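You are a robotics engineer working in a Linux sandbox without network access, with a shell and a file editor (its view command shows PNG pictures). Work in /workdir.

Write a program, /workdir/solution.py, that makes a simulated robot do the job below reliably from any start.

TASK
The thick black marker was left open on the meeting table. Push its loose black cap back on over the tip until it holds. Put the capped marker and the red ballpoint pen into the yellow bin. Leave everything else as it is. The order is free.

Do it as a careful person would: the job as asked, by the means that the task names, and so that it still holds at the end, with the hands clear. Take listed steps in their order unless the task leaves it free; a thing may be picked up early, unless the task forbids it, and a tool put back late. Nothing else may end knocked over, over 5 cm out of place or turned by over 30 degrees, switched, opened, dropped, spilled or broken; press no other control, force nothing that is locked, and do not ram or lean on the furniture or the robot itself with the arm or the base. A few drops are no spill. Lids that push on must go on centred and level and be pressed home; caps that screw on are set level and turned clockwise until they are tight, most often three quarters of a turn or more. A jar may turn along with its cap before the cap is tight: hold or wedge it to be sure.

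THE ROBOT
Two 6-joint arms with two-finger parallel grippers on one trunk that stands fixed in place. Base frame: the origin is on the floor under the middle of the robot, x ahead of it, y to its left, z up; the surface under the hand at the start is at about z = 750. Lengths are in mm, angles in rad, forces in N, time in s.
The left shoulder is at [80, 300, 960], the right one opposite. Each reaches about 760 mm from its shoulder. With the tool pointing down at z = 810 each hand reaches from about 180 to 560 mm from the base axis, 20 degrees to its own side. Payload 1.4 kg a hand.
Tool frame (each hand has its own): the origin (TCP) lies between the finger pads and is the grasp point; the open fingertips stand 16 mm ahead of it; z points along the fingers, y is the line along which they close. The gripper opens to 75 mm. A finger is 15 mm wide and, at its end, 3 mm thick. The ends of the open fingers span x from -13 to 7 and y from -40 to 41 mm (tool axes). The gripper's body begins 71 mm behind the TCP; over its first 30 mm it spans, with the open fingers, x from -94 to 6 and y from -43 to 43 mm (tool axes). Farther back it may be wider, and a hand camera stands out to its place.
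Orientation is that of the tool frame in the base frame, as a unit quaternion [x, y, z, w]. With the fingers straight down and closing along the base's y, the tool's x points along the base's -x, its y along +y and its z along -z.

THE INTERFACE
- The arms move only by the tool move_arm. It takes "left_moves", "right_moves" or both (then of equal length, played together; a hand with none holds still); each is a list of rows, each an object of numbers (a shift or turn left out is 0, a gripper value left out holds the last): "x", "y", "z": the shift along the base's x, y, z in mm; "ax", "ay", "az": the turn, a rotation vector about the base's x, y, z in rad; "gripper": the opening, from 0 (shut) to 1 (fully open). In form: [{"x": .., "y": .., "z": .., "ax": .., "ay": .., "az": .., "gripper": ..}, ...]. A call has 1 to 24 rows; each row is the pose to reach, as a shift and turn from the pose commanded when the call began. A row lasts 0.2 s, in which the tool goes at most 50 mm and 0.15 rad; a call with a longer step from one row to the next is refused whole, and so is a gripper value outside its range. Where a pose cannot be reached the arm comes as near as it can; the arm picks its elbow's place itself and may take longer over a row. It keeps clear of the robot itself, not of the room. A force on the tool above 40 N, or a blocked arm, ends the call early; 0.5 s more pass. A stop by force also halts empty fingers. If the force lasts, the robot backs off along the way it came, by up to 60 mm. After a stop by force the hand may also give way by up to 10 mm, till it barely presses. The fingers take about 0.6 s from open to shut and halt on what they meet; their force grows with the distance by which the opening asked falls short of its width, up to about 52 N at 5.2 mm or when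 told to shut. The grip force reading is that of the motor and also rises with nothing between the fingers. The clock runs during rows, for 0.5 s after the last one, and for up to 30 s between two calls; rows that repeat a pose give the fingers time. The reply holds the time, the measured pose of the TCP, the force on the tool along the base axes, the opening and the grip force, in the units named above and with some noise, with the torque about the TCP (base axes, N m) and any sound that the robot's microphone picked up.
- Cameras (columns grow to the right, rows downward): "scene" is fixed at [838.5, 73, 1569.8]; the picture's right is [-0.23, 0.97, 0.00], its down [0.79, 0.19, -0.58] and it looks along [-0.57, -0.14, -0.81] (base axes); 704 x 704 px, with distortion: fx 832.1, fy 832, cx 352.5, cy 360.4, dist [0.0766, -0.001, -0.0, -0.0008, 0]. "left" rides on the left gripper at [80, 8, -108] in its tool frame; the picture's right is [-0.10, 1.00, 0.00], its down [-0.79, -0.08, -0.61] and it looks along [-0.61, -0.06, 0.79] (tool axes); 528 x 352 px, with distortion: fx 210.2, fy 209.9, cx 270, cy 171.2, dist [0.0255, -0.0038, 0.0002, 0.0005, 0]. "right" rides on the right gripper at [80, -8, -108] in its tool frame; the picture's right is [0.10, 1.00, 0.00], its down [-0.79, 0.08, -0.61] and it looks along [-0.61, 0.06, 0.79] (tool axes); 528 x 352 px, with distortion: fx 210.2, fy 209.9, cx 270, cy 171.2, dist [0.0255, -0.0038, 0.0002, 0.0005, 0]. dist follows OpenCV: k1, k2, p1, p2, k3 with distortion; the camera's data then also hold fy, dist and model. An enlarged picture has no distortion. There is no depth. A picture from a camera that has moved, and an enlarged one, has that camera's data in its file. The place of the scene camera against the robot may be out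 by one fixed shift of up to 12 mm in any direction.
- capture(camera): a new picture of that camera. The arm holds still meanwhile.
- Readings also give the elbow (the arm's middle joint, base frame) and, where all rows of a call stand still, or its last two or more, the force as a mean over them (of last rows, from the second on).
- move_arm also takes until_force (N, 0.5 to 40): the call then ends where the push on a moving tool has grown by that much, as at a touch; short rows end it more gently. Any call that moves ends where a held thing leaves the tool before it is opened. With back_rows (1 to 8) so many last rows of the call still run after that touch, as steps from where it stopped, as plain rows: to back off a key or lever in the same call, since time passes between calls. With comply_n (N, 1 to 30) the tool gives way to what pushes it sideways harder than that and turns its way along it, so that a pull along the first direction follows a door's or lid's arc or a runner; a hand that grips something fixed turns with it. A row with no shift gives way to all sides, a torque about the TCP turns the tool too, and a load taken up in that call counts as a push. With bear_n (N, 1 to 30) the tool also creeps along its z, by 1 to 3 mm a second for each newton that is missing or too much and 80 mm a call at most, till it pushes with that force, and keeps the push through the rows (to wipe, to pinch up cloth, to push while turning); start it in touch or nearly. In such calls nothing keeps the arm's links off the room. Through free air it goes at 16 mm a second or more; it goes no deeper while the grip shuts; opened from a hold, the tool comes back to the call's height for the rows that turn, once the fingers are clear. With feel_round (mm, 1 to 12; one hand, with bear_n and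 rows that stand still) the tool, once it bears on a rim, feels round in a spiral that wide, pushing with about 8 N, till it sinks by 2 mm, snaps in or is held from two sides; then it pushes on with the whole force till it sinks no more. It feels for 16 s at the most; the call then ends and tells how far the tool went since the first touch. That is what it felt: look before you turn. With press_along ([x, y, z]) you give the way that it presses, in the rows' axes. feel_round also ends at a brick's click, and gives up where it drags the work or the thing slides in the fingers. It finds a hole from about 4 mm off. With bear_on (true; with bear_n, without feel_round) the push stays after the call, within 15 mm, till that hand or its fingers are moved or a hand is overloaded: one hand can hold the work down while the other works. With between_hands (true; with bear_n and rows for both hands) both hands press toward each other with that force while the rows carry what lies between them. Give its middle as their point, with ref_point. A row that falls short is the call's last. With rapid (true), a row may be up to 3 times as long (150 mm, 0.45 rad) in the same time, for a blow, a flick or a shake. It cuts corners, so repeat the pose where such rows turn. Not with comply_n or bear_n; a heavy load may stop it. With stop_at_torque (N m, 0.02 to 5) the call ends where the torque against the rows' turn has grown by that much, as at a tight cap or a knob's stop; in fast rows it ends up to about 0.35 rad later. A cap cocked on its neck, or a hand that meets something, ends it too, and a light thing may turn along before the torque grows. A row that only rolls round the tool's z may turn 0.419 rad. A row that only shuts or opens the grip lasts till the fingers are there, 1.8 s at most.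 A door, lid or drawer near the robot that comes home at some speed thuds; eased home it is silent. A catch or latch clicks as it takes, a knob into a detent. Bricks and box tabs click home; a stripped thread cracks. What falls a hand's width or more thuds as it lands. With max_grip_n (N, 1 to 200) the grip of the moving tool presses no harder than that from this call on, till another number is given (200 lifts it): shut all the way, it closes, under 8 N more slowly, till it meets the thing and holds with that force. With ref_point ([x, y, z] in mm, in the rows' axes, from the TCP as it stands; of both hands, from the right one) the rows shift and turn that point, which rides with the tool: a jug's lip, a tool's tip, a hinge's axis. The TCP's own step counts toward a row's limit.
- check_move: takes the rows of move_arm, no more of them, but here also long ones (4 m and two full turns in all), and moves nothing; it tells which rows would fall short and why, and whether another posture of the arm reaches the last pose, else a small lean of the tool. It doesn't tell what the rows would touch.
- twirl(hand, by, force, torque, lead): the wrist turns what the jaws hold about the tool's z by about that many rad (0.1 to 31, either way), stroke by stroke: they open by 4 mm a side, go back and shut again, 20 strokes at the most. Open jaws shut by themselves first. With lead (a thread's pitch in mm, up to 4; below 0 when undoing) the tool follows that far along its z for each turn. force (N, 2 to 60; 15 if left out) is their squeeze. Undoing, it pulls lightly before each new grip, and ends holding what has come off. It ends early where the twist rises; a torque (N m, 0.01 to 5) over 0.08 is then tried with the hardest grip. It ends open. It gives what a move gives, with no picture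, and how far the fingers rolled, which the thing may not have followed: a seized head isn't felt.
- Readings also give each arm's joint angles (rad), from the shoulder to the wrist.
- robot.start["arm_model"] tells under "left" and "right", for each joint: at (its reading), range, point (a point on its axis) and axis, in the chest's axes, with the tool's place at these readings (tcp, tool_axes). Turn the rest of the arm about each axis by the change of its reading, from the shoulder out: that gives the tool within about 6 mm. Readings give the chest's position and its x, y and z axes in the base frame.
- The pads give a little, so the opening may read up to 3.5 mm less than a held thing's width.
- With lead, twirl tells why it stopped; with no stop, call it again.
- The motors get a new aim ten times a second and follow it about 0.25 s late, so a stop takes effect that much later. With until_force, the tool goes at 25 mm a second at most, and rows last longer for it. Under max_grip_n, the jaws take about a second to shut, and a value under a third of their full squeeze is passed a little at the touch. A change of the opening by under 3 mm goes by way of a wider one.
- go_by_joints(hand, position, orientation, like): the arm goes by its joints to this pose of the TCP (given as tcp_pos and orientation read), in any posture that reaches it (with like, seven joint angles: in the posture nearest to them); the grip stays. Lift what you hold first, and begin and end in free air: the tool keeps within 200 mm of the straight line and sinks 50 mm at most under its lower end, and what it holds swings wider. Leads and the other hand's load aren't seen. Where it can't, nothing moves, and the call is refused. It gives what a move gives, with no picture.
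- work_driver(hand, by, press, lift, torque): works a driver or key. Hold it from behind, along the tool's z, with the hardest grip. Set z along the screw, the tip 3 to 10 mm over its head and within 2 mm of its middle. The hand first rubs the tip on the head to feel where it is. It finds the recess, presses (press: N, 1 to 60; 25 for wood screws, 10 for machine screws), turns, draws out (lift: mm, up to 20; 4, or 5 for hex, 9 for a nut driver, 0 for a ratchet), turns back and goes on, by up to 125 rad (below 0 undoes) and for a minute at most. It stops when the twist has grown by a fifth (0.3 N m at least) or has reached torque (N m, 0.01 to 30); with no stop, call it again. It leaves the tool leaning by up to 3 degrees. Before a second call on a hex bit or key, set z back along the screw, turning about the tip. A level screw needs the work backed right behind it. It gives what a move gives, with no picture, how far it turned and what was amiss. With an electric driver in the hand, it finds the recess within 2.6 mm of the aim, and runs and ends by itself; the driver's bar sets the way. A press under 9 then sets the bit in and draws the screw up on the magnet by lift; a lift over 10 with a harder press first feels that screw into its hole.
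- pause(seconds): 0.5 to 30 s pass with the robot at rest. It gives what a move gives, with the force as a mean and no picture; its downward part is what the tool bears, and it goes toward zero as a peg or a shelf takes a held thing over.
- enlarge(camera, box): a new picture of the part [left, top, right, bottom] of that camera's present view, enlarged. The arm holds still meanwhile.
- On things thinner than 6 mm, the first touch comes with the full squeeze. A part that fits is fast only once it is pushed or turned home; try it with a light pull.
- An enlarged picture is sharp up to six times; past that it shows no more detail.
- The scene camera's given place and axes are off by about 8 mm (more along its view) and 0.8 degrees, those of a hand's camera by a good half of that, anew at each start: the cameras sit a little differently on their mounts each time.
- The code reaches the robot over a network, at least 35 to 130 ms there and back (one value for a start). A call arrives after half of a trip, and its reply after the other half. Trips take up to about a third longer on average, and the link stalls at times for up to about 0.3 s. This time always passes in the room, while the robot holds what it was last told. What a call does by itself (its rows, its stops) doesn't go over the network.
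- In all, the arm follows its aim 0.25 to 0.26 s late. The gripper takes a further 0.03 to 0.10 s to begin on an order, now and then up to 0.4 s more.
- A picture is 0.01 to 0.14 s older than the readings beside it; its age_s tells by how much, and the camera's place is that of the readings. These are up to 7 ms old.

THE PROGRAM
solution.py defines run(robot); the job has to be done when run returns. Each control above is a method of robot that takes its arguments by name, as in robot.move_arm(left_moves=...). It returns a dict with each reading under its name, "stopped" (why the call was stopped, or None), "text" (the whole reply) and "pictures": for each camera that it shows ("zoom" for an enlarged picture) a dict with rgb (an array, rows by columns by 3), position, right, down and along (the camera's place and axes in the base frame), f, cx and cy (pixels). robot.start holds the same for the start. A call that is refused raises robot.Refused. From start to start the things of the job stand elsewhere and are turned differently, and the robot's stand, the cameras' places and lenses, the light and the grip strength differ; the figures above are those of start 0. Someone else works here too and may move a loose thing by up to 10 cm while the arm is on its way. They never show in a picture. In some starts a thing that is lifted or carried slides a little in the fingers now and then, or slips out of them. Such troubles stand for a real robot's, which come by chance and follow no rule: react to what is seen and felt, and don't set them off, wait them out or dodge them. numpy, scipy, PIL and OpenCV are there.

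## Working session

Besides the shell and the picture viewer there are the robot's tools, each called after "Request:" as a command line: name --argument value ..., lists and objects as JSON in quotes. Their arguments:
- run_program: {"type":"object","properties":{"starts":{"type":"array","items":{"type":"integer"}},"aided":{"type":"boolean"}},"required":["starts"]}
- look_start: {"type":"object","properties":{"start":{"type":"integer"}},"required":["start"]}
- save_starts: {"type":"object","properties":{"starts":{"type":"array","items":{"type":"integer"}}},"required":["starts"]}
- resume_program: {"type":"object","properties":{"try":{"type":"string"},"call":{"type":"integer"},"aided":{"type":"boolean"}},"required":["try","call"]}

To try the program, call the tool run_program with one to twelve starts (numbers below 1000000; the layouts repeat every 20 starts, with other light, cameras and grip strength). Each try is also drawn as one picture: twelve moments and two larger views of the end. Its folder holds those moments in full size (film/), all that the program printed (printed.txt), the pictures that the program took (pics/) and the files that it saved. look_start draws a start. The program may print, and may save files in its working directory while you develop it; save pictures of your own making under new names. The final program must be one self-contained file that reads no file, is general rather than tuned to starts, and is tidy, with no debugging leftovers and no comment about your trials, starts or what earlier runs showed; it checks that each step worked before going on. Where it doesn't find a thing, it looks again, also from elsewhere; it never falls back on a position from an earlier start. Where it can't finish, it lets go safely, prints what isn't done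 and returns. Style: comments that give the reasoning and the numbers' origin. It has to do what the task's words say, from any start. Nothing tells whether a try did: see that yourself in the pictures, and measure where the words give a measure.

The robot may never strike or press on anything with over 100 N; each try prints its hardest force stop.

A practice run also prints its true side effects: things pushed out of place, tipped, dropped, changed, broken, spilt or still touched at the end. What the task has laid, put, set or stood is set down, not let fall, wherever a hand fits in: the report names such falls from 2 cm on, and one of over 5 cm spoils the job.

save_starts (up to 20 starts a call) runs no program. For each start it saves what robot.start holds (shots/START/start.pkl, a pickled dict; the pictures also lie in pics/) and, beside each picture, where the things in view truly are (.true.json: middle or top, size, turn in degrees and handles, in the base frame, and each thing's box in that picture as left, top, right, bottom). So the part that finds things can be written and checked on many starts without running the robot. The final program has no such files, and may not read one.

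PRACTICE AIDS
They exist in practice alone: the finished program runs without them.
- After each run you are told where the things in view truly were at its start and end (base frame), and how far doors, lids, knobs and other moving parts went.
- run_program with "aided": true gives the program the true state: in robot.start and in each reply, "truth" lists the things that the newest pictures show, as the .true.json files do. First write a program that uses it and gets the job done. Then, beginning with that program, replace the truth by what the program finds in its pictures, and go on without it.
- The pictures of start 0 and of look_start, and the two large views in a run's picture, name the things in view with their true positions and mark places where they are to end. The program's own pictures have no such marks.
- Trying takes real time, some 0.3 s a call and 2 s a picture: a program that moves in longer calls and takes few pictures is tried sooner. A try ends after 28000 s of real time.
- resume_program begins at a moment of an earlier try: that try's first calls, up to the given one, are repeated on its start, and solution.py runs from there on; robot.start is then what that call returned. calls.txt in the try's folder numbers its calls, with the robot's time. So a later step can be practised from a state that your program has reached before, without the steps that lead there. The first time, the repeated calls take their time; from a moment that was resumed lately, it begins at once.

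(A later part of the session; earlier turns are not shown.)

```bash
cd /workdir && cat src/60_plans.py src/70_join.py
```

```text
# ---------------------------------------------------------------- choosing grasps and places

SPREAD = 26.0  # how much wider than a thing the fingers come down on it
LET_GO = 14.0  # and how much wider they open to leave it
NOBODY = np.zeros((0, 3)), np.zeros(0)


class Option:
    """A way to hold a thing. limit is the clearance that it leaves later on, cost how unwelcome it is (mm)."""

    def __init__(self, hand, grasp, cost, limit=np.inf):
        self.hand, self.grasp, self.cost, self.limit = hand, grasp, cost, limit


def lying_grasp(shape, at, backward, lean):
    """A lying thing in tool axes, when the fingertips stand on the ground astride its place at."""
    R = hand_over(np.pi * backward, lean)
    return Pose(((at - R[0] @ PAD), 0, -(TIP_CORNERS @ R[2]).min() - shape.radius), R).inverse()


def standing_grasp(lean, roll):
    """The standing cap in tool axes: the pads cover its upper half, and 18 mm at its mouth stay in view."""
    return pose_along((0, 0, 13.5), (np.sin(lean), 0, np.cos(lean)), Y) * Pose(R=turn(roll * X))


def any_options(item, hands):
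    if is_standing(item.pose):
        # Leaning gives the hand's own camera a side view of what comes up to the cap's mouth.
        return [Option(hand, standing_grasp(rad(lean), roll), abs(lean - 20) / 5)
                for hand in hands for lean in (0, 10, 20, 30) for roll in np.arange(24) * np.pi / 12]
    return [Option(hand, lying_grasp(item.shape, share * item.shape.ends[1], backward, rad(lean)),
                   abs(lean) / 10 + 8 * abs(share))
            for hand in hands for share in (0, -0.3, 0.3, -0.6, 0.6) for backward in (0, 1)
            for lean in (0, 15, 28, -15, -28)]


def joining_options(item, hand):
    """Grasps that leave nib or mouth free, on the side of the hand's camera and within its view."""
    if is_standing(item.pose):
        return any_options(item, [hand])
    at = -5 if item.shape is CAP else SHOULDER - 19
    return [Option(hand, lying_grasp(item.shape, at, 0, rad(lean)), abs(lean - 22) / 3) for lean in (10, 16, 22, 28)]


def binning_options(rig, item, others):
    """Grasps with the clearance that each leaves in the bin. Held near its end, a thing adds to the arm's reach."""
    options = []
    for hand, at, lean in itertools.product(rig.hands, (15, 38), rad([-25, -15, 0, 15])):
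        limit = place_in_bin(rig, hand, item, lying_grasp(item.shape, at, 0, lean), others, 3)[1]
        options += [Option(hand, lying_grasp(item.shape, at * (1 - 2 * backward), backward, lean),
                           at / 20 + abs(lean) * 3, limit) for backward in (0, 1) if limit > 0]
    return options


def way_out(tools, inside):
    """The shift that takes a hand at work into free air: up from the table, or along itself out of the bin."""
    z = tools.R[..., 2]
    return 135 * z / np.minimum(z[..., 2:], -0.5) if inside else 55 * Z + 0 * z


def work_room(rig, hand, tools, gap, load, inside):
    """The clearance of a hand at work at these poses, and on its way there."""
    tools = Pose(tools.p.reshape(-1, 3), tools.R.reshape(-1, 3, 3))
    out = way_out(tools, inside)
    room = 100 * np.minimum(hand.arm.solve(tools)[1], hand.arm.solve(tools.shifted(out))[1])
    for share in (0, 0.3, 0.6, 0.85) if inside else (0, 1):
        fair = room > 0
        if fair.any():
            there = rig.room(hand, tools[fair].shifted(share * out[fair]), gap, load, low=True)
            room[fair] = np.minimum(room[fair], there)
    return room


def option_room(rig, item, option, poses, inside=False):
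    gap = 2 * item.shape.radius + SPREAD
    return work_room(rig, option.hand, poses * option.grasp.inverse(), gap, None, inside)


def option_merit(option, room):
    both = np.minimum(room, option.limit)
    return np.minimum(both, AMPLE) + 0.05 * np.minimum(room, 60) + 20 * (both >= ENOUGH) - option.cost


def best_option(rig, item, options):
    """The option that suits the item where it lies, or None if none leaves enough clearance."""
    rooms = [option_room(rig, item, each, item.pose, in_bin(item.pose.p, rig.bin))[0] for each in options]
    fair = [(option_merit(each, room) - 0.004 * np.linalg.norm(item.pose.p - each.hand.home.p), each)
            for each, room in zip(options, rooms) if min(room, each.limit) >= ENOUGH]
    return max(fair, key=lambda each: each[0])[1] if fair else None


def place_in_bin(rig, hand, item, grasp, others, rounds=5):
    """The best pose for a held thing on the bin's floor and the clearance there, by a narrowing random search."""
    shape = item.shape
    # The first thing goes to one side, so that the second finds room beside it.
    taken = np.vstack([each.pose(thing_balls(each.shape)[:, :3]) for each in others] or [rig.bin([-9, 0, 8])])

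    def rate(values):
        x, y, heading, tip, slope = values.T
        R = turn_about(Z, heading) @ turn_about(Y, slope) @ turn_about(X, tip)
        # One end meets the floor first, or, with the hand tipped sideways, one finger.
        fall = np.maximum(70 * np.abs(np.sin(slope)), 11 * np.abs(tip))
        poses = rig.bin * Pose(np.column_stack([x, y, BIN_FLOOR + shape.radius + fall]), R)
        tools = poses * grasp.inverse()
        room = work_room(rig, hand, tools, 2 * shape.radius + LET_GO, (shape, grasp), True)
        apart = cdist(poses(thing_balls(shape)[:, :3]).reshape(-1, 3), taken).reshape(len(x), -1).min(1)
        effort = 0.01 * np.linalg.norm(tools.p - hand.pose.p, axis=1)
        effort += np.linalg.norm(turn_vector(tools.R @ hand.pose.R.T), axis=1)
        merit = np.minimum(room, 20) + 0.2 * np.minimum(apart, 30) - 0.3 * fall - 3 * np.maximum(fall - 9, 0) - effort
        return poses, room, merit

    random = np.random.default_rng(0)
    spread = np.array([50, 40, np.pi, 0.6, 0.13])
    values = random.uniform(-1, 1, (400 * rounds, 5)) * spread
    for k in range(rounds):
        best = values[np.argsort(-rate(values)[2])[:25]]
        scatter = random.normal(size=(400, 5)) * np.minimum(spread, [50, 40, 1, 1, 0.3]) * 0.25 * 0.6 ** k
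        values = np.vstack([best, np.repeat(best, 16, 0) + scatter])
    poses, room, merit = rate(values)
    return poses[merit.argmax()], room[merit.argmax()]


def place_on_table(rig, hand, clutter, options):
    """A free place on the table for what a hand holds, from which one of the options can take it."""
    item, standing = hand.item, is_standing(hand.item.pose)
    x, y, heading = lattice(np.arange(290, 470, 30), span(240, 40), np.arange(18) * np.pi / 9).T
    poses = resting(item.shape, x, y, heading, standing)
    body = poses(thing_balls(item.shape)[:, :3])
    free = np.minimum(bin_distance(body, rig.bin, False) - 15, box_distance(body * [1, 1, 0], PLATE * [1, 1, 0]) - 30)
    free = np.minimum(free, cdist(body.reshape(-1, 3), clutter).min(1, initial=99).reshape(free.shape)).min(1)
    poses, free = poses[free > 20], free[free > 20]
    if not len(free):
        raise Setback(f"there is no free place for the {item.name}")
    tools = poses * hand.grasp.inverse()
    room = work_room(rig, hand, tools, 2 * item.shape.radius + LET_GO, None, False)
    merit = np.minimum(room, AMPLE + 10) + 100 * (room >= ENOUGH) + 0.4 * np.minimum(free, 60)
    if options:  # the thing will not land quite as planned, so ask for some clearance more
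        merit += 2 * np.max([option_merit(each, option_room(rig, item, each, poses) - 12) for each in options], 0)
    merit -= 0.04 * np.linalg.norm(tools.p - hand.pose.p, axis=1)
    return poses[np.argmax(merit - 2 * np.linalg.norm(turn_vector(tools.R @ hand.pose.R.T), axis=1))]


def outlook(rig, place, distance, slant):
    """The hand and pose from which a place is seen over the fingertips, about slant rad from straight above."""
    heading, lean, more = lattice(np.arange(24) * np.pi / 12, rad([-12, 0, 15, 30, 42]), (0, 50, 100, 160)).T
    R = hand_over(heading, lean)
    tools = Pose(place - rotate(R, np.column_stack([0 * more + 20, 0 * more, distance + more])), R)
    best = []
    for hand in rig.hands:
        sight = (tools * hand.mount).p - place
        room = rig.room(hand, tools, OPEN, hand.load)
        merit = (np.minimum(room, AMPLE + 10) - 25 * np.abs(np.arccos(unit(sight)[:, 2]) - slant) - 0.05 * more
                 - 0.01 * np.linalg.norm(tools.p - hand.home.p, axis=1) - 25 * bool(hand.item)
                 - 2 * np.linalg.norm(turn_vector(R @ hand.pose.R.T), axis=1) + rig.random.uniform(0, 3, len(more)))
        if rig.bin:  # its walls must not stand in the way
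            beam = place + np.linspace(0.1, 0.7, 7)[:, None, None] * sight
            merit += 0.4 * np.minimum(bin_distance(beam, rig.bin, True).min(0), 40)
        merit[room < ENOUGH + 7] = -np.inf
        best.append((merit.max(), hand, tools[merit.argmax()]))
    merit, hand, pose = max(best, key=lambda each: each[0])
    return (hand, pose) if merit > -np.inf else None


def meeting_pose(rig, holder, capper, shunned):
    """Poses of the two tools in which nib and mouth face each other, 35 mm short of the seat.

    Each camera is exact only across the plane that holds it and its own hand's part, so the two planes
    must be about square to each other. Both cameras need the table behind the black parts.
    """
    x, y, z, heading, slope = lattice((290, 330, 370), span(120, 60), (850, 880, 915, 960),
                                      -SIDE[holder.name] * np.pi / 2 + span(1.2, 0.3), rad([-10, 5, 20, 35, 50])).T
    frames = Pose(np.column_stack([x, y, z]), turn_about(Z, heading) @ turn_about(Y, -slope))
    rolls = Pose(R=turn_about(X, np.arange(18) * np.pi / 9))
    tools, merits, planes = [], [], []
    for hand, seat in ((holder, Pose(-NIB * X)), (capper, Pose(MOUTH * X, turn(np.pi * Z)))):
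        around = rolls * seat * hand.grasp.inverse()
        poses = frames[:, None] * around
        sight = unit(frames.p[:, None] - (poses * hand.mount).p)
        behind = frames.p[:, None] + sight * ((z - TABLE)[:, None] / np.maximum(-sight[..., 2], 0.01))[..., None]
        merit = (-0.3 * np.maximum(270 - behind[..., 0], 0) - 40 * np.maximum(sight[..., 2] + 0.6, 0)
                 - 0.1 * np.maximum(np.linalg.norm(behind - (380, 0, TABLE), axis=-1) - 250, 0))
        spare = hand.arm.solve(poses)[1]
        fair = (spare > 0.15) & (merit > -40)
        room = rig.room(hand, poses[fair], hand.gap, hand.load, other=NOBODY)
        merit[fair] += np.minimum(room, AMPLE + 5) + 10 * np.minimum(spare[fair], 0.6) - 100 * (room < ENOUGH + 7)
        tools.append(poses)
        merits.append(np.where(fair, merit, -np.inf))
        planes.append(unit((around * hand.mount).p[:, 1:]))
    askew = np.abs(planes[0] @ planes[1].T)
    merit = merits[0][:, :, None] + merits[1][:, None] - np.where(askew < 0.45, 15 * askew, np.inf)
    merit -= 0.06 * (z - TABLE)[:, None, None]  # what slips should not fall far
    for frame in shunned:
        merit -= 15 * (np.linalg.norm(frames.p + 100 * frames.axis - frame(100 * X), axis=1) < 70)[:, None, None]
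    for best in np.argsort(-merit, axis=None)[:300]:
        n, i, j = np.unravel_index(best, merit.shape)
        other = holder.balls(tools[0][n, i], holder.gap, None)[:2]
        way = tools[1][n, j].shifted(np.array([[-35], [0], [60]]) * frames.axis[n])
        if merit[n, i, j] > -100 and rig.room(capper, way, 45.0, other=other).min() > ENOUGH:
            return frames[n], tools[0][n, i], tools[1][n, j]
    raise Setback("the hands cannot meet")


# ---------------------------------------------------------------- putting the cap on

SEATED = SHOULDER - NIB  # the gap from nib to mouth, once the cap is home


def point_of(item, pose):
    """The nib or the mouth."""
    return pose(item.shape.ends[1] * X)


class Joining:
    """One hand holds the marker still, the other brings the cap.

    The cap goes on only within about 4 mm and 5 degrees, and the hands' readings are worse than that.
    So the readings serve only to carry on from what the two hands' cameras have seen.
    """

    def __init__(self, rig, holder, capper):
        self.rig, self.holder, self.capper = rig, holder, capper
        self.offset = Pose()  # how the cap lies, as the holder has it, against its own hand's reading
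        self.ahead = 0.0  # how far the orders have run ahead of the cap: the soft arms make it a push

    @property
    def cap(self):
        return self.capper.held * self.offset

    @property
    def way(self):
        """The direction of the push, as the mean of both readings."""
        return unit(self.capper.held.axis - self.holder.held.axis)

    def errors(self):
        """The gap from nib to mouth, the cap's miss to the side, and the turn that would line it up."""
        marker, cap = self.holder.held, self.cap
        apart = cap(MOUTH * X) - marker(NIB * X)
        return apart @ marker.axis, across(apart, marker.axis), turn_onto(cap.axis, -marker.axis)

    def aim(self, gap):
        now, aside, R = self.errors()
        return self.capper.pose.turned(R, self.capper.held(MOUTH * X)).shifted((now - gap) * self.way - aside)

    def expected(self, hand):
        """The other hand's part, where this hand's camera should see it."""
        return self.cap if hand is self.holder else self.capper.held * self.cap.inverse() * self.holder.held

    def measure(self, slack):
        """Look with both cameras. Tells whether each has seen the other hand's part."""
        views, engaged = {}, self.errors()[0] < 0
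        for hand in (self.holder, self.capper):
            other = self.rig.other(hand).item
            points = np.vstack([hand.pose(PAD), self.expected(hand)(np.outer(other.shape.ends[1] - np.array([0, 50]), X))])
            views[hand] = self.rig.look(hand, points, 12 + slack)
            if not engaged:
                self.rig.refit_grasp(hand, views[hand])
        # Each camera tells how far the other part lies and leans out of the plane through its own part.
        normals, shifts, leans = [], [], []
        for hand, view in views.items():
            other, guess = self.rig.other(hand), self.expected(hand)
            own, shape = hand.item.shape, other.item.shape
            view.hide([hand.held(part) for part in own.parts + own.blank], 0.5)
            fingers = [other.grasp.inverse()(part) for part in hand_parts(other.gap)[:4]]
            shape = Shape(shape.colour, shape.parts, shape.blank + fingers, shape.rings, shape.ends, shape.radius)
            normal = unit(np.cross(hand.held.axis, hand.held.p - view.position))
            found = fit_in_air(view, shape, guess, normal, point_of(other.item, guess),
                               (slack, slack, slack, slack / 110, slack / 90), 1.0 + slack / 10)
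            if found is None or found.score < 0.55 or found.seen < 0.2:
                continue
            moved = point_of(other.item, found.pose) - point_of(other.item, guess)
            normals.append(normal)
            shifts.append(normal @ moved * (1 if hand is self.holder else -1))
            leans.append(normal @ (found.pose.axis - guess.axis))
            if hand is self.holder and not engaged:  # this camera sees the gap from the side
                normals.append(hand.held.axis)
                shifts.append(hand.held.axis @ moved)
                leans.append(0.0)
        if normals:
            cap = self.cap
            shift, lean = np.linalg.lstsq(np.array(normals), np.column_stack([shifts, leans]), rcond=0.1)[0].T
            cap = cap.turned(turn_onto(cap.axis, unit(cap.axis + lean)), cap(MOUTH * X)).shifted(shift)
            self.offset = self.capper.held.inverse() * cap
        return len(normals) == 3 - engaged

    def line_up(self):
        """Close in by steps, till the cap stands 5 mm before the nib, within 1.5 mm and 2 degrees."""
        slack, gap, blind = 14.0, 18.0, 0
        for _ in range(9):
            seen = self.measure(slack)
            now, aside, R = self.errors()
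            miss, angle = np.linalg.norm(aside), np.linalg.norm(turn_vector(R))
            if seen and now < 8 and miss < 1.5 and angle < rad(2):
                return
            blind += not seen
            if blind > 2:
                raise Setback("the cameras do not make out nib and cap")
            slack = 5.0 if seen else 14.0
            gap = 5.0 if seen and (miss < 6 or gap == 5) else 10.0
            self.rig.settle(self.capper, self.aim(gap), within=1.0, step=6.0)
        raise Setback("the cap does not come into line")

    def advance(self, distance):
        before = self.errors()[0]
        self.rig.send(self.capper, [self.capper.pose.shifted(distance * self.way)], 3.0)
        self.ahead += distance - (before - self.errors()[0])

    def rock(self):
        """Free a cap that has jammed askew: tilt it all round about its mouth, under the push."""
        tool, mouth = self.capper.pose, self.capper.held(MOUTH * X)
        frame = pose_along(mouth, self.way, Z).R
        turns = [turn(frame @ (0, np.cos(a), np.sin(a)) * rad(6)) for a in np.arange(13) * np.pi / 6]
        self.rig.move(self.capper, [row(tool, tool.turned(R, mouth)) for R in turns] + [row(tool, tool)] * 2)

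    def push_home(self):
        """Push till the cap snaps on. That takes about 5 N, and the arms give about 1 N for each mm."""
        self.rig.heard = ""
        for gap in (-6, -17):  # the nib's cone is narrower than the mouth, so there is still play to steer in
            self.rig.settle(self.capper, self.aim(gap), within=2.0, step=4.0, tries=2)
            if self.errors()[0] > gap + 6:
                raise Setback("the nib does not enter the cap")
        if self.measure(3.0):
            self.rig.send(self.capper, [self.aim(-20)], 3.0)
        while "snap" not in self.rig.heard and self.ahead < 26:
            self.advance(6.0)
        if "snap" not in self.rig.heard:
            self.rock()
        return "snap" in self.rig.heard

    def holds(self):
        """Take the push back and pull lightly: the cap comes off only at about 9 N."""
        self.rig.heard, before = "", self.errors()[0]
        self.advance(-self.ahead - 6)
        return "pop" not in self.rig.heard and self.errors()[0] - before < 3

    def withdraw(self, gap):
        self.rig.send(self.capper, [self.capper.pose.shifted(-(gap + max(self.ahead, 0)) * self.way)], 10.0)
```

```bash
cd /workdir && cat src/80_job.py; cat dev/hooks.py dev/build.sh dev/lg.sh
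```

```text
# ---------------------------------------------------------------- the job

SURE = 0.8  # score of a thing's outline from close by; what only looks like it stays under this
PATIENCE = 8  # setbacks after which a step is given up
# Places to look at when the scene camera does not show a thing; each look covers about 250 mm.
SEARCH = [np.array([x, y, TABLE]) for x, y in ((350, 0), (350, 200), (350, -200), (260, 100), (260, -100),
                                               (520, 220), (520, -260), (320, 400), (320, -400), (560, 0))]


def ends_of(shape, pose):
    return pose(np.outer(shape.ends, X))


class Job(Rig):
    def __init__(self, robot):
        super().__init__(robot)
        self.pen, self.marker, self.cap = Item("pen", PEN), Item("marker", MARKER), Item("cap", CAP)
        self.bin_is_known = False
        self.bin_in_scene = None
        self.clutter = None
        self.put_in = []  # what has been seen lying in the bin
        self.meetings = []

    def holder_of(self, item):
        return next((hand for hand in self.hands if hand.item is item), None)

    def go(self, hand, goal, gap=None):
        self.park(self.other(hand))
        self.travel(hand, goal, gap)

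    def overlook(self, place, distance=110.0, slant=0.0):
        """Bring a hand's camera over a place. Gives that hand, or None if neither can get there."""
        choice = outlook(self, place, distance, slant)
        if choice is None:
            return None
        hand, pose = choice
        self.go(hand, pose, None if hand.item else OPEN)
        return hand

    # ---- the bin

    def find_bin(self):
        """The scene camera places the bin to about 40 mm only; a hand's camera then looks from close by."""
        for hand in self.hands:
            self.park(hand)
        scene = self.look_at_table()
        rough = spot_bin(scene)
        from_scene = rough is not None and rough.score > 0.6
        if not from_scene:
            self.bin = None
            for place in SEARCH:
                rough = spot_bin(self.look_at_table(self.overlook(place + 150 * X, 260)))
                if rough and rough.score > 0.6 and rough.seen > 0.5:
                    break
            else:
                raise Setback("the bin is not to be seen")
        self.bin = rough.pose
        view = self.look_at_table(self.overlook(self.bin.p + 60 * Z, 190))
        close = fit_on_table(view, BIN, self.bin, 45, 0.1, 9.0)
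        close = close and fit_on_table(view, BIN, close.pose, 9, 0.04, 3.0)
        if not close or close.score < 0.6:
            raise Setback("the bin is not where the scene camera showed it")
        self.bin, self.bin_is_known, self.bin_in_scene = close.pose, True, None
        if from_scene:  # so that the scene camera's hints agree with the hands from now on
            self.scene = self.scene.shifted(close.pose.p - rough.pose.p)
            scene.position = scene.pivot = self.scene.p
            self.bin_in_scene = rough.seeming.shifted(close.pose.p - rough.pose.p)
        if self.clutter is None:
            self.clutter = spot_clutter(scene)

    def check_bin(self):
        """Someone may have moved the bin since it was measured."""
        if self.bin_in_scene is None:
            return
        found = fit_on_table(self.look_at_table(), BIN, self.bin_in_scene, 12, 0.04, 4.0)
        if found and found.seen > 0.25 and (found.score < 0.5 or found.seeming.off(self.bin_in_scene)[0] > 12):
            self.bin_is_known = False
            raise Setback("the bin has been moved")

    # ---- finding things

    def table_view(self, hand, item, place, at=None, margin=0.0):
        """A picture in which to look for the item near place: without the bin and the other things."""
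        view = self.look_at_table(hand, at, margin)
        if place is not None and in_bin(place, self.bin):
            view.ground += BIN_FLOOR
        else:
            view.hide([self.bin(part) for part in BIN.parts], 3)
        if item is self.cap and self.marker.pose and not self.holder_of(self.marker):
            view.hide([self.marker.pose(part) for part in MARKER.parts + MARKER.blank], 6)
        return view

    def likely_places(self, item):
        """Where a thing was last, where the scene camera sees its like, and then all over."""
        last = [item.pose.p * [1, 1, 0] + TABLE * Z] if item.pose else []
        yield from last
        for hand in self.hands:
            self.park(hand)
        self.check_bin()
        yield from [found.pose.p for found in spot(self.table_view(None, item, None), item.shape)[:3]
                    if found.score > 0.65]
        yield from sorted(SEARCH + [self.bin.p], key=lambda place: sum(np.linalg.norm(place - p) for p in last))

    def find(self, item):
        for hand in self.hands:  # a hand that has just let go of it is well placed
            if item.pose and not hand.item and np.linalg.norm(hand.pose.p - item.pose.p) < 190 \
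                    and hand.pose.off(hand.home)[0] > 20 and self.confirm(hand, item, item.pose):
                return
        # From straight above, the standing cap shows only its shiny top; from 45 degrees it looks like a lying one.
        slant = rad(27) if item is self.cap else 0.0
        visited = []
        for place in self.likely_places(item):
            for _ in range(2):  # a second look follows up what the first shows farther off
                if place is None or any(np.linalg.norm(place - before) < 40 for before in visited):
                    break
                visited.append(place)
                hand, lead = self.overlook(place, slant=slant), None
                for found in spot(self.table_view(hand, item, place), item.shape)[:3] if hand else ():
                    if np.linalg.norm(found.pose.p - place) < 75:
                        if found.score > 0.6 and self.confirm(hand, item, found.pose):
                            return
                    elif lead is None and found.score > SURE - 0.05:
                        lead = found.pose.p
                place = lead
        item.pose = None
        raise Setback(f"the {item.name} is not to be found")

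    def confirm(self, hand, item, guess):
        """An enlarged picture tells whether it is the thing, which way round it lies, and whether the cap is still on."""
        view = self.table_view(hand, item, guess.p, ends_of(item.shape, guess), 30)
        guesses = [found.pose for found in spot(view, item.shape, (guess.p, 40))[:3]] + [guess]
        guesses += [pose * Pose(sum(item.shape.ends) * X, turn(np.pi * Z)) for pose in guesses if not is_standing(pose)]
        fits = [fit_on_table(view, item.shape, pose, 3, 0 if is_standing(pose) else 0.04, 1.5, 1) for pose in guesses]
        best = max((found for found in fits if found and found.seen > 0.6), key=lambda found: found.score, default=None)
        if best and item.shape is CAPPED:
            bare = fit_on_table(view, MARKER, best.pose, 6, 0.04, 1.5)
            if bare.score > max(best.score + 0.1, SURE):
                item.shape, item.pose = MARKER, bare.pose
                raise Setback("the cap has come off")
        # In the bin, walls and neighbours spoil the outline, and nothing lies there that could be mistaken.
        if best is None or best.score < SURE - 0.2 * in_bin(best.pose.p, self.bin):
            return False
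        item.pose = best.pose
        return True

    def track(self, hand, item, slack):
        """Look again at a thing that the hand is coming down on."""
        view = self.table_view(hand, item, item.pose.p, ends_of(item.shape, item.pose), slack + 14)
        swing = 0 if is_standing(item.pose) else slack / 150
        found = fit_on_table(view, item.shape, item.pose, slack, swing, 1.0 + slack / 12)
        if found is None or found.score < SURE - 0.1 or found.seen < 0.25:
            raise Setback(f"the {item.name} is no longer where it was")
        item.pose = found.pose
        return found.seeming

    # ---- taking up and setting down

    def pick(self, item, option):
        hand, standing, inside = option.hand, is_standing(item.pose), in_bin(item.pose.p, self.bin)

        def goal(share=0.0):
            tool = item.pose * option.grasp.inverse()
            return tool.shifted(share * way_out(tool, inside))

        self.go(hand, goal(1.0), 2 * item.shape.radius + SPREAD)
        self.check_bin()
        self.track(hand, item, 20)
        if option_room(self, item, option, item.pose, inside)[0] < ENOUGH - 4:
            raise Setback(f"the hand has no room at the {item.name}")
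        # A last look from just over the thing: 24 mm is the height of the marker, or of the cap's held half.
        self.settle(hand, goal((34 if standing else 24) / way_out(hand.pose, inside)[2]), within=3.0)
        seeming = self.track(hand, item, 8)
        if standing:
            self.settle(hand, goal(), within=2.0, step=8.0)
            seeming = self.track(hand, item, 6)
            self.settle(hand, goal(), within=2.0, step=8.0)
        else:
            self.touch_down(hand, goal())
        grasp = hand.pose.inverse() * seeming
        self.grip(hand, 0.0)
        # The pads give, so the opening reads up to 3.5 mm less than the width; a clip adds 4 mm.
        if not -3.5 < hand.gap - 2 * item.shape.radius < 5:
            raise Setback(f"the fingers did not close on the {item.name}")
        # Closing centres the thing between the pads.
        pad = PAD - across(PAD - grasp.p, grasp.axis)
        hand.item = item
        hand.grasp = grasp.turned(turn_onto(grasp.axis, unit(grasp.axis * [1, 0, 1])), pad).shifted(-pad[1] * Y)
        self.clutter = self.clutter[cdist(self.clutter, item.pose(thing_balls(item.shape)[:, :3])).min(1) > 35]
        self.send(hand, [hand.pose.shifted(way_out(hand.pose, inside))], 12.0)
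        self.check_grasp(hand)

    def let_go(self, hand, inside):
        item, hand.item = hand.item, None
        pose = hand.held
        heading = heading_of(pose.R[:, 1] if is_standing(pose) else pose.axis)
        item.pose = resting(item.shape, *pose.p[:2], heading, is_standing(pose), TABLE + BIN_FLOOR * inside)
        self.grip(hand, hand.gap + LET_GO)
        out = hand.pose.shifted(way_out(hand.pose, inside))
        self.send(hand, [hand.pose.toward(out, share) for share in (0.08, 0.2, 0.4, 1)])

    def lay_down(self, hand, options=()):
        """Set what a hand holds on the table, so that one of the options can take it up again."""
        lying = [each.pose(thing_balls(each.shape)[:, :3]) for each in (self.pen, self.marker, self.cap)
                 if each.pose and not self.holder_of(each)]
        pose = place_on_table(self, hand, np.vstack([self.clutter] + lying), options)
        goal = pose * hand.grasp.inverse()
        self.go(hand, goal.shifted(way_out(goal, False)))
        self.check_bin()
        self.check_grasp(hand)
        self.touch_down(hand, pose * hand.grasp.inverse())
        self.let_go(hand, False)

    def fetch(self, item, wanted):
        """Take up a thing just found in one of the wanted grasps; if none suits how it lies, lay it otherwise."""
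        option = best_option(self, item, wanted)
        free = [hand for hand in self.hands if not hand.item]
        taken = option or best_option(self, item, any_options(item, free)) or best_option(
            self, item, any_options(item, self.hands))
        if taken is None:
            raise Setback(f"no hand can get at the {item.name}")
        if taken.hand.item:
            self.lay_down(taken.hand)
        self.pick(item, taken)
        if option is None:
            self.lay_down(taken.hand, wanted)

    # ---- the steps of the job; each is called till its aim is reached

    def put_away(self, item):
        if not self.holder_of(item):
            self.find(item)
            if in_bin(item.pose.p, self.bin):
                self.put_in.append(item)
            else:
                self.fetch(item, binning_options(self, item, self.put_in))
            return
        hand = self.holder_of(item)
        pose, room = place_in_bin(self, hand, item, hand.grasp, self.put_in)
        if room < ENOUGH + 6:
            options = binning_options(self, item, self.put_in)
            if max((each.limit for each in options), default=0) > max(room + 4, ENOUGH) or room < 2:
                return self.lay_down(hand, options)
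        goal, inside = pose * hand.grasp.inverse(), self.bin.inverse() * pose
        self.go(hand, goal.shifted(way_out(goal, True)))
        self.check_bin()
        self.check_grasp(hand)
        found = fit_on_table(self.look_at_table(hand), BIN, self.bin, 12, 0.04, 3.0)
        if found and found.score > 0.6 and found.seen > 0.2:
            self.bin = found.pose
        goal = self.bin * inside * hand.grasp.inverse()
        if work_room(self, hand, goal, hand.gap + LET_GO, hand.load, True)[0] < min(room - 3, ENOUGH):
            return  # bin or grasp are not as planned for
        self.settle(hand, goal.shifted(way_out(goal, True)), within=3.0)
        self.send(hand, [goal.shifted(0.5 * way_out(goal, True))], 20.0)
        self.touch_down(hand, goal)
        self.let_go(hand, True)

    def put_cap_on(self):
        holder, capper = self.holder_of(self.marker), self.holder_of(self.cap)
        if not holder:
            self.find(self.marker)
            hand = self.other(capper) if capper else self.hands[int(self.marker.pose.p[1] < 0)]
            return self.fetch(self.marker, joining_options(self.marker, hand))
        if not capper:
            self.find(self.cap)
            return self.fetch(self.cap, joining_options(self.cap, self.other(holder)))
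        frame, hold, bring = meeting_pose(self, holder, capper, self.meetings)
        self.meetings.append(frame)
        self.go(holder, hold)
        self.settle(holder, hold, within=4.0)
        joining = Joining(self, holder, capper)
        self.travel(capper, bring.shifted(60 * frame.axis))
        self.check_grasp(holder)
        self.check_grasp(capper)
        try:
            self.settle(capper, joining.aim(18), within=2.0)
            joining.line_up()
            if not (joining.push_home() and joining.holds()):
                raise Setback("the cap has not snapped on")
        except Setback:
            joining.withdraw(40 - joining.errors()[0])
            raise
        capper.item = self.cap.pose = None
        self.marker.shape = CAPPED
        self.grip(capper, 45.0)
        joining.withdraw(50)
        self.park(capper)
        self.check_grasp(holder)

    def recover(self):
        """Bring hands that were at work back into free air."""
        for hand in self.hands:
            if not hand.item and hand.gap < 25:
                self.grip(hand, 30.0)
            inside = self.bin is not None and in_bin(hand.pose.p, self.bin)
            height = TABLE + (150 if inside or not self.bin_is_known else 70) - hand.pose.p[2]
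            if height > 20:
                out = way_out(hand.pose, inside)
                self.send(hand, [hand.pose.shifted(out * height / out[2])], 20.0)

    def open_steps(self):
        steps = {}
        if self.pen not in self.put_in:
            steps["the pen is not in the bin"] = lambda: self.put_away(self.pen)
        if self.marker.shape is MARKER:
            steps["the cap is not on the marker"] = self.put_cap_on
        elif self.marker not in self.put_in:
            steps["the marker is not in the bin"] = lambda: self.put_away(self.marker)
        return steps

    def attempt(self, action):
        try:
            action()
        except (Setback, self.robot.Refused) as setback:
            print(f"Setback: {setback}.")
            return False
        return True

    def work(self):
        tries, fine = collections.Counter(), True
        while True:
            name, step = next(((name, step) for name, step in self.open_steps().items() if tries[name] < PATIENCE),
                              (None, None))
            if name is None:
                break
            fine = ((fine or self.attempt(self.recover)) and (self.bin_is_known or self.attempt(self.find_bin))
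                    and self.attempt(step))
            tries[name] += 0.25 if fine else 1  # so that a step which goes round in circles ends too
        self.attempt(self.recover)
        for hand in self.hands:
            for _ in range(3):
                if hand.item:
                    self.attempt(lambda: self.lay_down(hand))
            self.attempt(lambda: self.park(hand))
        for name in self.open_steps():
            print(f"Not done: {name}.")


def run(robot):
    Job(robot).work()


# ================= dev hooks =================
import pickle as _pickle, time as _time, traceback as _tb, functools as _ft
_MAX = 200; _LOG = []; _STATE = dict(t=0.0, n=0, truth={}, pic=0)
def _pack(r):
    r = dict(r)
    if r.get("pictures"):
        r["pictures"] = {k: {**v, "rgb": None} for k, v in r["pictures"].items()}
    return r
class _Rec:
    def __init__(s, robot):
        s.r = robot; s.start = robot.start; s.Refused = getattr(robot, "Refused", Exception); _LOG.append(("start", {}, _pack(robot.start))); s.see(robot.start)
    def see(s, o):
        if o.get("truth"): _STATE["truth"] = {**_STATE["truth"], **{t["name"]: t for t in o["truth"] if t["centre"][1] < 560}}
        _STATE["t"] = o.get("time", _STATE["t"])
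    def __getattr__(s, name):
        def call(**kw):
            if _STATE["n"] >= _MAX: raise KeyboardInterrupt("call budget")
            o = getattr(s.r, name)(**kw); _LOG.append((name, kw, _pack(o))); _STATE["n"] += 1; s.see(o)
            extra = [l[:150] for l in o["text"].splitlines() if l.startswith("heard") or "out of reach" in l]
            if o.get("stopped") or extra: P("   !!", name, o.get("stopped"), extra)
            return o
        return call
def P(*a): print("%3d %6.1f" % (_STATE["n"], _STATE["t"]), *a, flush=True)
def _d(T):
    if T is None: return "None"
    return "%s hd%d el%d" % (T.p.round(1), np.degrees(heading_of(T.axis)), np.degrees(np.arcsin(np.clip(T.axis[2], -1, 1))))
def _tool(T): return "%s hd%d lean%d" % (T.p.round(1), np.degrees(heading_of(T.axis)), np.degrees(np.arccos(-T.R[2, 2])))
def _arg(a):
    if isinstance(a, (Hand, Item)): return a.name
    if isinstance(a, Option): return "%s grasp %s lim %.0f" % (a.hand.name, _d(a.grasp), min(a.limit, 99))
    if isinstance(a, Pose): return _tool(a)
    if isinstance(a, np.ndarray): return str(a.round())
    if isinstance(a, (int, float)): return "%.1f" % a
    return "."
_TN = dict(pen="ballpoint pen", marker="permanent marker", cap="marker cap")
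def _tr(name):
    t = _STATE["truth"].get(_TN.get(name, name))
    return "" if t is None else "TRUE %s yaw %s tilt %s" % (t["centre"], t.get("yaw"), t.get("tilt"))
def _wrap(cls, name, after=None, before=True):
    f = getattr(cls, name)
    @_ft.wraps(f)
    def g(s, *a, **k):
        if before: P(name, *[_arg(x) for x in a])
        r = f(s, *a, **k)
        if after: P("  ->", name, after(s, r, *a))
        return r
    setattr(cls, name, g)
for _n in ("find", "pick", "lay_down", "put_away", "put_cap_on", "overlook", "recover"): _wrap(Job, _n)
_wrap(Job, "find_bin", lambda s, r: _d(s.bin) + " " + _tr("parts bin"))
_wrap(Job, "confirm", lambda s, r, h, it, g: "%s %s %s" % (r, _d(it.pose), _tr(it.name)), False)
_wrap(Job, "track", lambda s, r, h, it, sl: "%s %s" % (_d(it.pose), _tr(it.name)), False)
_wrap(Job, "let_go", lambda s, r, h, i: _tool(h.pose))
_wrap(Rig, "travel", lambda s, r, h, g, *a: "%s %s off %.1f" % (h.name, _tool(h.pose), h.pose.off(g)[0]), False)
_wrap(Rig, "touch_down", lambda s, r, h, g: "%s vs goal %s F %s" % (_tool(h.pose), (h.pose.p - g.p).round(1), _LOG[-1][2][h.name + "_contact_force"]), False)
_wrap(Rig, "grip", lambda s, r, h, g: "%s %.1f" % (h.name, h.gap), False)
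_wrap(Rig, "check_grasp", lambda s, r, h: "%s %s grasp %s held %s %s" % (h.name, r, _d(h.grasp), _d(h.held), _tr(h.item.name)), False)
def _je(s, r, *a):
    g, aside, R = s.errors()
    return "%s gap %.1f miss %.1f angle %.1f ahead %.1f offset %s %s" % (r, g, np.linalg.norm(aside), np.degrees(np.linalg.norm(turn_vector(R))), s.ahead, s.offset.p.round(1), np.degrees(turn_vector(s.offset.R)).round(1))
for _n in ("measure", "advance", "rock", "holds"): _wrap(Joining, _n, _je, False)
def _fw(name):
    f = globals()[name]
    def g(view, shape, *a, **k):
        _STATE["depth"] = _STATE.get("depth", 0) + 1
        try: r = f(view, shape, *a, **k)
        finally: _STATE["depth"] -= 1
        if _STATE["depth"] == 0:
            for x in (r[:3] if isinstance(r, list) else [r]):
                P("       ", name, shape.colour, shape.ends, None if x is None else "%.2f/%.2f %s v %s" % (x.score, x.seen, _d(x.pose), np.r_[x.values[:3], np.degrees(x.values[3:])].round(1)))
            if "_SHOW" in globals(): _SHOW(name, view, shape, r, a)
        return r
    globals()[name] = g
for _n in ("fit_on_table", "fit_in_air", "spot"): _fw(_n)
_pib = place_in_bin
def place_in_bin(rig, hand, item, grasp, others, rounds=5):
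    r = _pib(rig, hand, item, grasp, others, rounds)
    if rounds > 3: P("   place_in_bin", hand.name, _d(rig.bin.inverse() * r[0]), "room %.1f" % r[1])
    return r
_run = run
def run(robot):
    t0 = _time.time(); c0 = _time.process_time()
    try: globals().get("_experiment", _run)(_Rec(robot))
    except KeyboardInterrupt: P('BUDGET')
    except BaseException: _tb.print_exc(file=__import__("sys").stdout)
    finally:
        P("END real %.0f cpu %.0f" % (_time.time() - t0, _time.process_time() - c0))
        if "_REPLAY" not in globals(): _pickle.dump(_LOG, open("rec.pkl", "wb"))
cd /workdir; cat src/*.py > dev/sol.py
if [ "$1" = dev ]; then cat dev/sol.py dev/hooks.py $2 > solution.py; fi
if [ "$1" = final ]; then cp dev/sol.py solution.py; fi
# short log of a run: lg.sh RUN [from [to]]
f=$(ls -d /workdir/runs/$1* | head -1)/printed.txt
grep -v 'fit_on_table\|spot \|fit_in_air\|-> travel' $f | awk -v a=${2:-0} -v b=${3:-9999} '{ if ($1+0>0) n=$1+0; if (n>=a && n<=b) print }' | cut -c1-175
```

```bash
cd /workdir && ls runs && bash dev/lg.sh 010_start2
```

```text
002_start0
003_start1
004_start1
005_start1
006_start4
006_start7
007_start0
008_start0
009_start0
009_start2
010_start0
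010_start2
010_start5
010_start6
  0    0.0 find_bin
  1    0.0 overlook [ 568. -124.  813.] 190.0
  3    5.7   -> find_bin [ 575.6 -115.3  745.2] hd84 el0 TRUE [567.0, -110.0, 805.0] yaw 88.0 tilt 0
  3    5.7 put_away pen
  3    5.7 find pen
  6   10.8 overlook [ 364. -257.  755.]
  9   14.0   -> confirm True [ 375.9 -239.1  752.5] hd15 el0 TRUE [374.0, -237.0, 755.0] yaw -70.0 tilt 90
  9   14.0 pick pen right grasp [-17.   0.  11.] hd180 el0 lim 18
 12   19.2   -> track [ 373.8 -238.7  751.3] hd15 el0 TRUE [374.0, -237.0, 755.0] yaw -70.0 tilt 90
 16   22.6   -> track [ 373.4 -238.6  750.6] hd15 el0 TRUE [374.0, -237.0, 755.0] yaw -70.0 tilt 90
 19   26.8   -> touch_down [ 359.3 -242.4  765.2] hd-164 lean0 vs goal [2.3 0.7 3.6] F [-1.4, -0.3, 5.9]
 20   28.0   -> grip right 9.3
 22   29.7   -> check_grasp right True grasp [-13.6  -0.2  15. ] hd179 el0 held [ 364.1 -238.   792. ] hd15 el-2 TRUE [364.0, -236.0, 796.0] yaw -91.0 tilt 91
 22   29.7 put_away pen
 22   29.7    place_in_bin right [ -6.4 -38.2  16.1] hd0 el-4 room 19.1
 25   33.9   -> check_grasp right True grasp [-13.6  -0.1  15.2] hd179 el1 held [ 566.  -114.1  905. ] hd83 el-3 TRUE [565.0, -111.0, 910.0] yaw -13.0 tilt 95
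 31   42.3   -> touch_down [ 600.4 -134.   774.2] hd-96 lean21 vs goal [ 4.1  0.4 -2. ] F [-4.3, -2.4, 3.4]
 31   42.3 let_go right 1.0
 32   43.5   -> grip right 23.2
 33   45.4   -> let_go [ 544.6 -125.7  886.6] hd-95 lean19
 33   45.4 put_away pen
 33   45.4 find pen
 34   45.4   -> confirm True [ 603.3 -121.8  759.9] hd84 el0 TRUE [604.0, -119.0, 761.0] yaw -1.0 tilt 90
 34   45.4 put_cap_on
 34   45.4 find marker
 37   49.6 overlook [320.  92. 757.]
 40   53.8   -> confirm True [318.8  98.  756.8] hd-65 el0 TRUE [319.0, 102.0, 758.0] yaw -97.0 tilt 90
 40   53.8 pick marker left grasp [-2.   0.   7.6] hd180 el0 lim 99
 44   61.6   -> track [317.6  96.1 756.1] hd-65 el0 TRUE [319.0, 102.0, 758.0] yaw -97.0 tilt 90
 47   64.5   -> track [317.5  96.2 756.3] hd-65 el0 TRUE [319.0, 102.0, 758.0] yaw -97.0 tilt 90
 49   67.8   -> touch_down [316.3  98.8 766. ] hd114 lean0 vs goal [-0.3  0.8  2.1] F [-1.0, 1.3, 6.1]
 50   69.1   -> grip left 15.6
 52   70.9   -> check_grasp left True grasp [-2.6 -0.   9.3] hd179 el-1 held [311.  100.9 796.6] hd-64 el0 TRUE [313.0, 106.0, 798.0] yaw 130.0 tilt 91
 52   70.9 lay_down left .
 55   73.1   -> check_grasp left True grasp [-2.6 -0.   9. ] hd179 el-1 held [296.8 233.7 822.7] hd-80 el1 TRUE [297.0, 236.0, 825.0] yaw -45.0 tilt 89
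 57   76.9   -> touch_down [287.4 243.7 765.6] hd99 lean1 vs goal [-2.2  1.4 -1.9] F [-1.9, -0.2, 5.2]
 57   76.9 let_go left 0.0
 58   78.5   -> grip left 29.4
 59   80.3   -> let_go [282.2 245.5 813.8] hd99 lean2
 59   80.3 put_cap_on
 59   80.3 find marker
 60   80.3   -> confirm True [288.1 241.2 755.8] hd-80 el0 TRUE [289.0, 244.0, 758.0] yaw 100.0 tilt 90
 60   80.3 pick marker left grasp [-15.6  -0.    4.3] hd0 el22 lim 99
 64   88.2   -> track [289.  244.  755.6] hd-79 el0 TRUE [289.0, 244.0, 758.0] yaw 100.0 tilt 90
 66   89.9   -> track [287.9 244.6 755.9] hd-79 el0 TRUE [289.0, 244.0, 758.0] yaw 100.0 tilt 90
 68   93.2   -> touch_down [289.6 230.4 768.9] hd-79 lean23 vs goal [-0.5 -1.5  3.2] F [-1.3, 2.3, 7.0]
 69   94.5   -> grip left 16.0
 71   96.3   -> check_grasp left True grasp [-17.5   0.2   5.4] hd-1 el23 held [282.9 242.7 805. ] hd-78 el0 TRUE [284.0, 244.0, 807.0] yaw -169.0 tilt 90
 71   96.3 put_cap_on
 71   96.3 find cap
 74  100.5 overlook [ 295. -113.  759.]
 77  103.4   -> confirm True [ 307.2 -101.5  764.6] hd0 el-90 TRUE [301.0, -100.0, 771.0] yaw -90.0 tilt 0
 77  103.4 pick cap right grasp [ 0.   0.  13.5] hd0 el70 lim 99
 80  108.6   -> track [303.  -90.5 761.6] hd0 el-90 TRUE [301.0, -100.0, 771.0] yaw -90.0 tilt 0
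 83  111.0   -> track [301.2 -91.3 762.9] hd0 el-90 TRUE [301.0, -100.0, 771.0] yaw -90.0 tilt 0
 86  113.8   -> track [300.1 -95.3 763.5] hd0 el-90 TRUE [301.0, -100.0, 771.0] yaw -90.0 tilt 0
 90  118.0   -> grip right 19.0
 92  119.7   -> check_grasp right True grasp [-0.3  1.7 11. ] hd-1 el68 held [297.2 -95.  819.8] hd-112 el-88 TRUE [299.0, -99.0, 825.0] yaw -88.0 tilt 2
 92  119.7 put_cap_on
 96  131.4   -> check_grasp left True grasp [-17.6   0.2   6. ] hd0 el22 held [353.  123.2 856.3] hd-73 el21 TRUE [357.0, 126.0, 857.0] yaw -140.0 tilt 68
 97  131.4   -> check_grasp right True grasp [-0.4  1.9 10.8] hd-2 el68 held [396.  -15.5 911.1] hd107 el-20 TRUE [390.0, -20.0, 911.0] yaw -167.0 tilt 67
101  134.5   -> measure True gap 21.4 miss 11.2 angle 4.3 ahead 0.0 offset [-4.   3.7  9.5] [0.  2.8 3.2]
105  139.7   -> measure True gap 11.9 miss 2.6 angle 0.7 ahead 0.0 offset [-5.6  2.7 12.7] [-0.   2.4  2.4]
110  143.4   -> measure True gap 4.6 miss 2.6 angle 0.8 ahead 0.0 offset [-6.4  3.  13.6] [-0.   1.6  1.9]
115  146.9   -> measure True gap 4.9 miss 1.9 angle 0.2 ahead 0.0 offset [-6.8  3.1 13.7] [-0.   1.5  1.9]
120  150.5   -> measure True gap 4.3 miss 2.3 angle 0.2 ahead 0.0 offset [-7.1  3.1 13.7] [-0.   1.4  1.7]
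125  154.0   -> measure True gap 4.3 miss 1.6 angle 0.2 ahead 0.0 offset [-6.8  3.5 13.7] [-0.   1.3  1.6]
128  155.6   -> measure True gap 4.8 miss 0.8 angle 0.3 ahead 0.0 offset [-6.4  3.5 14. ] [-0.   1.5  1.5]
133  160.3   -> measure True gap -15.9 miss 1.7 angle 0.4 ahead 0.0 offset [-6.4  2.7 13.5] [-0.   1.6  1.7]
135  163.2   -> advance None gap -26.8 miss 0.7 angle 0.2 ahead 0.1 offset [-6.4  2.7 13.5] [-0.   1.6  1.7]
136  164.5   -> advance None gap -32.6 miss 0.8 angle 0.3 ahead 0.4 offset [-6.4  2.7 13.5] [-0.   1.6  1.7]
137  165.7   -> advance None gap -33.2 miss 0.8 angle 0.3 ahead 5.8 offset [-6.4  2.7 13.5] [-0.   1.6  1.7]
138  166.8    !! move_arm None ['heard: snap']
138  166.8   -> advance None gap -35.1 miss 0.7 angle 0.9 ahead 9.9 offset [-6.4  2.7 13.5] [-0.   1.6  1.7]
139  168.8   -> advance None gap -31.6 miss 1.3 angle 0.5 ahead -2.6 offset [-6.4  2.7 13.5] [-0.   1.6  1.7]
139  168.8   -> holds False gap -31.6 miss 1.3 angle 0.5 ahead -2.6 offset [-6.4  2.7 13.5] [-0.   1.6  1.7]
140  171.1    !! move_arm None ['heard: pop']
Setback: the cap has not snapped on.
140  171.1 recover
140  171.1 put_cap_on
144  179.7   -> check_grasp left True grasp [-17.6   0.2   5.8] hd0 el23 held [308.9 180.7 826.3] hd-73 el19 TRUE [313.0, 181.0, 828.0] yaw -142.0 tilt 70
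145  179.7   -> check_grasp right True grasp [-0.9  2.  11.5] hd-3 el67 held [352.4  46.3 875.8] hd108 el-19 TRUE [345.0, 40.0, 875.0] yaw -167.0 tilt 68
148  181.4   -> measure True gap 27.7 miss 12.6 angle 5.5 ahead 0.0 offset [-9.   2.5 12.5] [-0.   5.2  4.1]
152  186.9   -> measure True gap 5.4 miss 1.0 angle 2.3 ahead 0.0 offset [-4.8  3.4 12.4] [-0.   3.   2.2]
156  189.4   -> measure True gap 4.4 miss 0.6 angle 1.0 ahead 0.0 offset [-5.5  4.2 13. ] [-0.   2.1  1.7]
161  193.7   -> measure True gap -15.7 miss 1.1 angle 0.4 ahead 0.0 offset [-5.5  3.7 12.4] [-0.   1.9  1.8]
163  196.6   -> advance None gap -25.8 miss 0.5 angle 0.4 ahead 0.7 offset [-5.5  3.7 12.4] [-0.   1.9  1.8]
164  197.9   -> advance None gap -32.1 miss 0.3 angle 0.4 ahead 0.4 offset [-5.5  3.7 12.4] [-0.   1.9  1.8]
165  199.3   -> advance None gap -32.8 miss 0.3 angle 0.6 ahead 5.7 offset [-5.5  3.7 12.4] [-0.   1.9  1.8]
166  200.7   -> advance None gap -34.1 miss 1.4 angle 1.4 ahead 10.4 offset [-5.5  3.7 12.4] [-0.   1.9  1.8]
167  201.8    !! move_arm None ['heard: snap']
167  201.8   -> advance None gap -35.5 miss 1.1 angle 1.6 ahead 15.0 offset [-5.5  3.7 12.4] [-0.   1.9  1.8]
168  204.2   -> advance None gap -32.0 miss 3.0 angle 0.4 ahead -2.5 offset [-5.5  3.7 12.4] [-0.   1.9  1.8]
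168  204.2   -> holds False gap -32.0 miss 3.0 angle 0.4 ahead -2.5 offset [-5.5  3.7 12.4] [-0.   1.9  1.8]
169  206.5    !! move_arm None ['heard: pop']
Setback: the cap has not snapped on.
169  206.5 recover
169  206.5 put_cap_on
174  215.9   -> check_grasp left True grasp [-18.2   0.1   6.6] hd0 el22 held [355.3  53.5 875.1] hd-71 el36 TRUE [360.0, 56.0, 874.0] yaw -127.0 tilt 54
175  215.9   -> check_grasp right True grasp [-1.2  1.9 11.8] hd-3 el67 held [389.6 -68.3 954.3] hd109 el-35 TRUE [383.0, -73.0, 955.0] yaw -169.0 tilt 52
179  218.7   -> measure True gap 24.4 miss 15.1 angle 4.9 ahead 0.0 offset [-7.   0.2 14.2] [0.  3.6 3.5]
184  224.7   -> measure True gap 8.2 miss 0.6 angle 1.2 ahead 0.0 offset [-5.6 -0.  14.8] [-0.   2.9  2.5]
189  228.2   -> measure True gap 5.1 miss 0.2 angle 0.1 ahead 0.0 offset [-6.6  1.1 14.7] [-0.   2.8  2.2]
194  232.9   -> measure True gap -15.8 miss 1.5 angle 0.2 ahead 0.0 offset [-6.7  1.4 14. ] [-0.   2.7  2.2]
196  235.4   -> advance None gap -25.5 miss 0.7 angle 0.1 ahead 1.5 offset [-6.7  1.4 14. ] [-0.   2.7  2.2]
197  236.6   -> advance None gap -31.4 miss 0.7 angle 0.1 ahead 1.6 offset [-6.7  1.4 14. ] [-0.   2.7  2.2]
198  237.8   -> advance None gap -33.1 miss 0.0 angle 0.3 ahead 5.8 offset [-6.7  1.4 14. ] [-0.   2.7  2.2]
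199  238.9    !! move_arm None ['heard: snap']
199  238.9   -> advance None gap -34.6 miss 0.7 angle 0.6 ahead 10.3 offset [-6.7  1.4 14. ] [-0.   2.7  2.2]
200  240.9   -> advance None gap -31.6 miss 1.7 angle 0.6 ahead -3.0 offset [-6.7  1.4 14. ] [-0.   2.7  2.2]
200  240.9   -> holds False gap -31.6 miss 1.7 angle 0.6 ahead -3.0 offset [-6.7  1.4 14. ] [-0.   2.7  2.2]
200  240.9 BUDGET
200  240.9 END real 513 cpu 29
```

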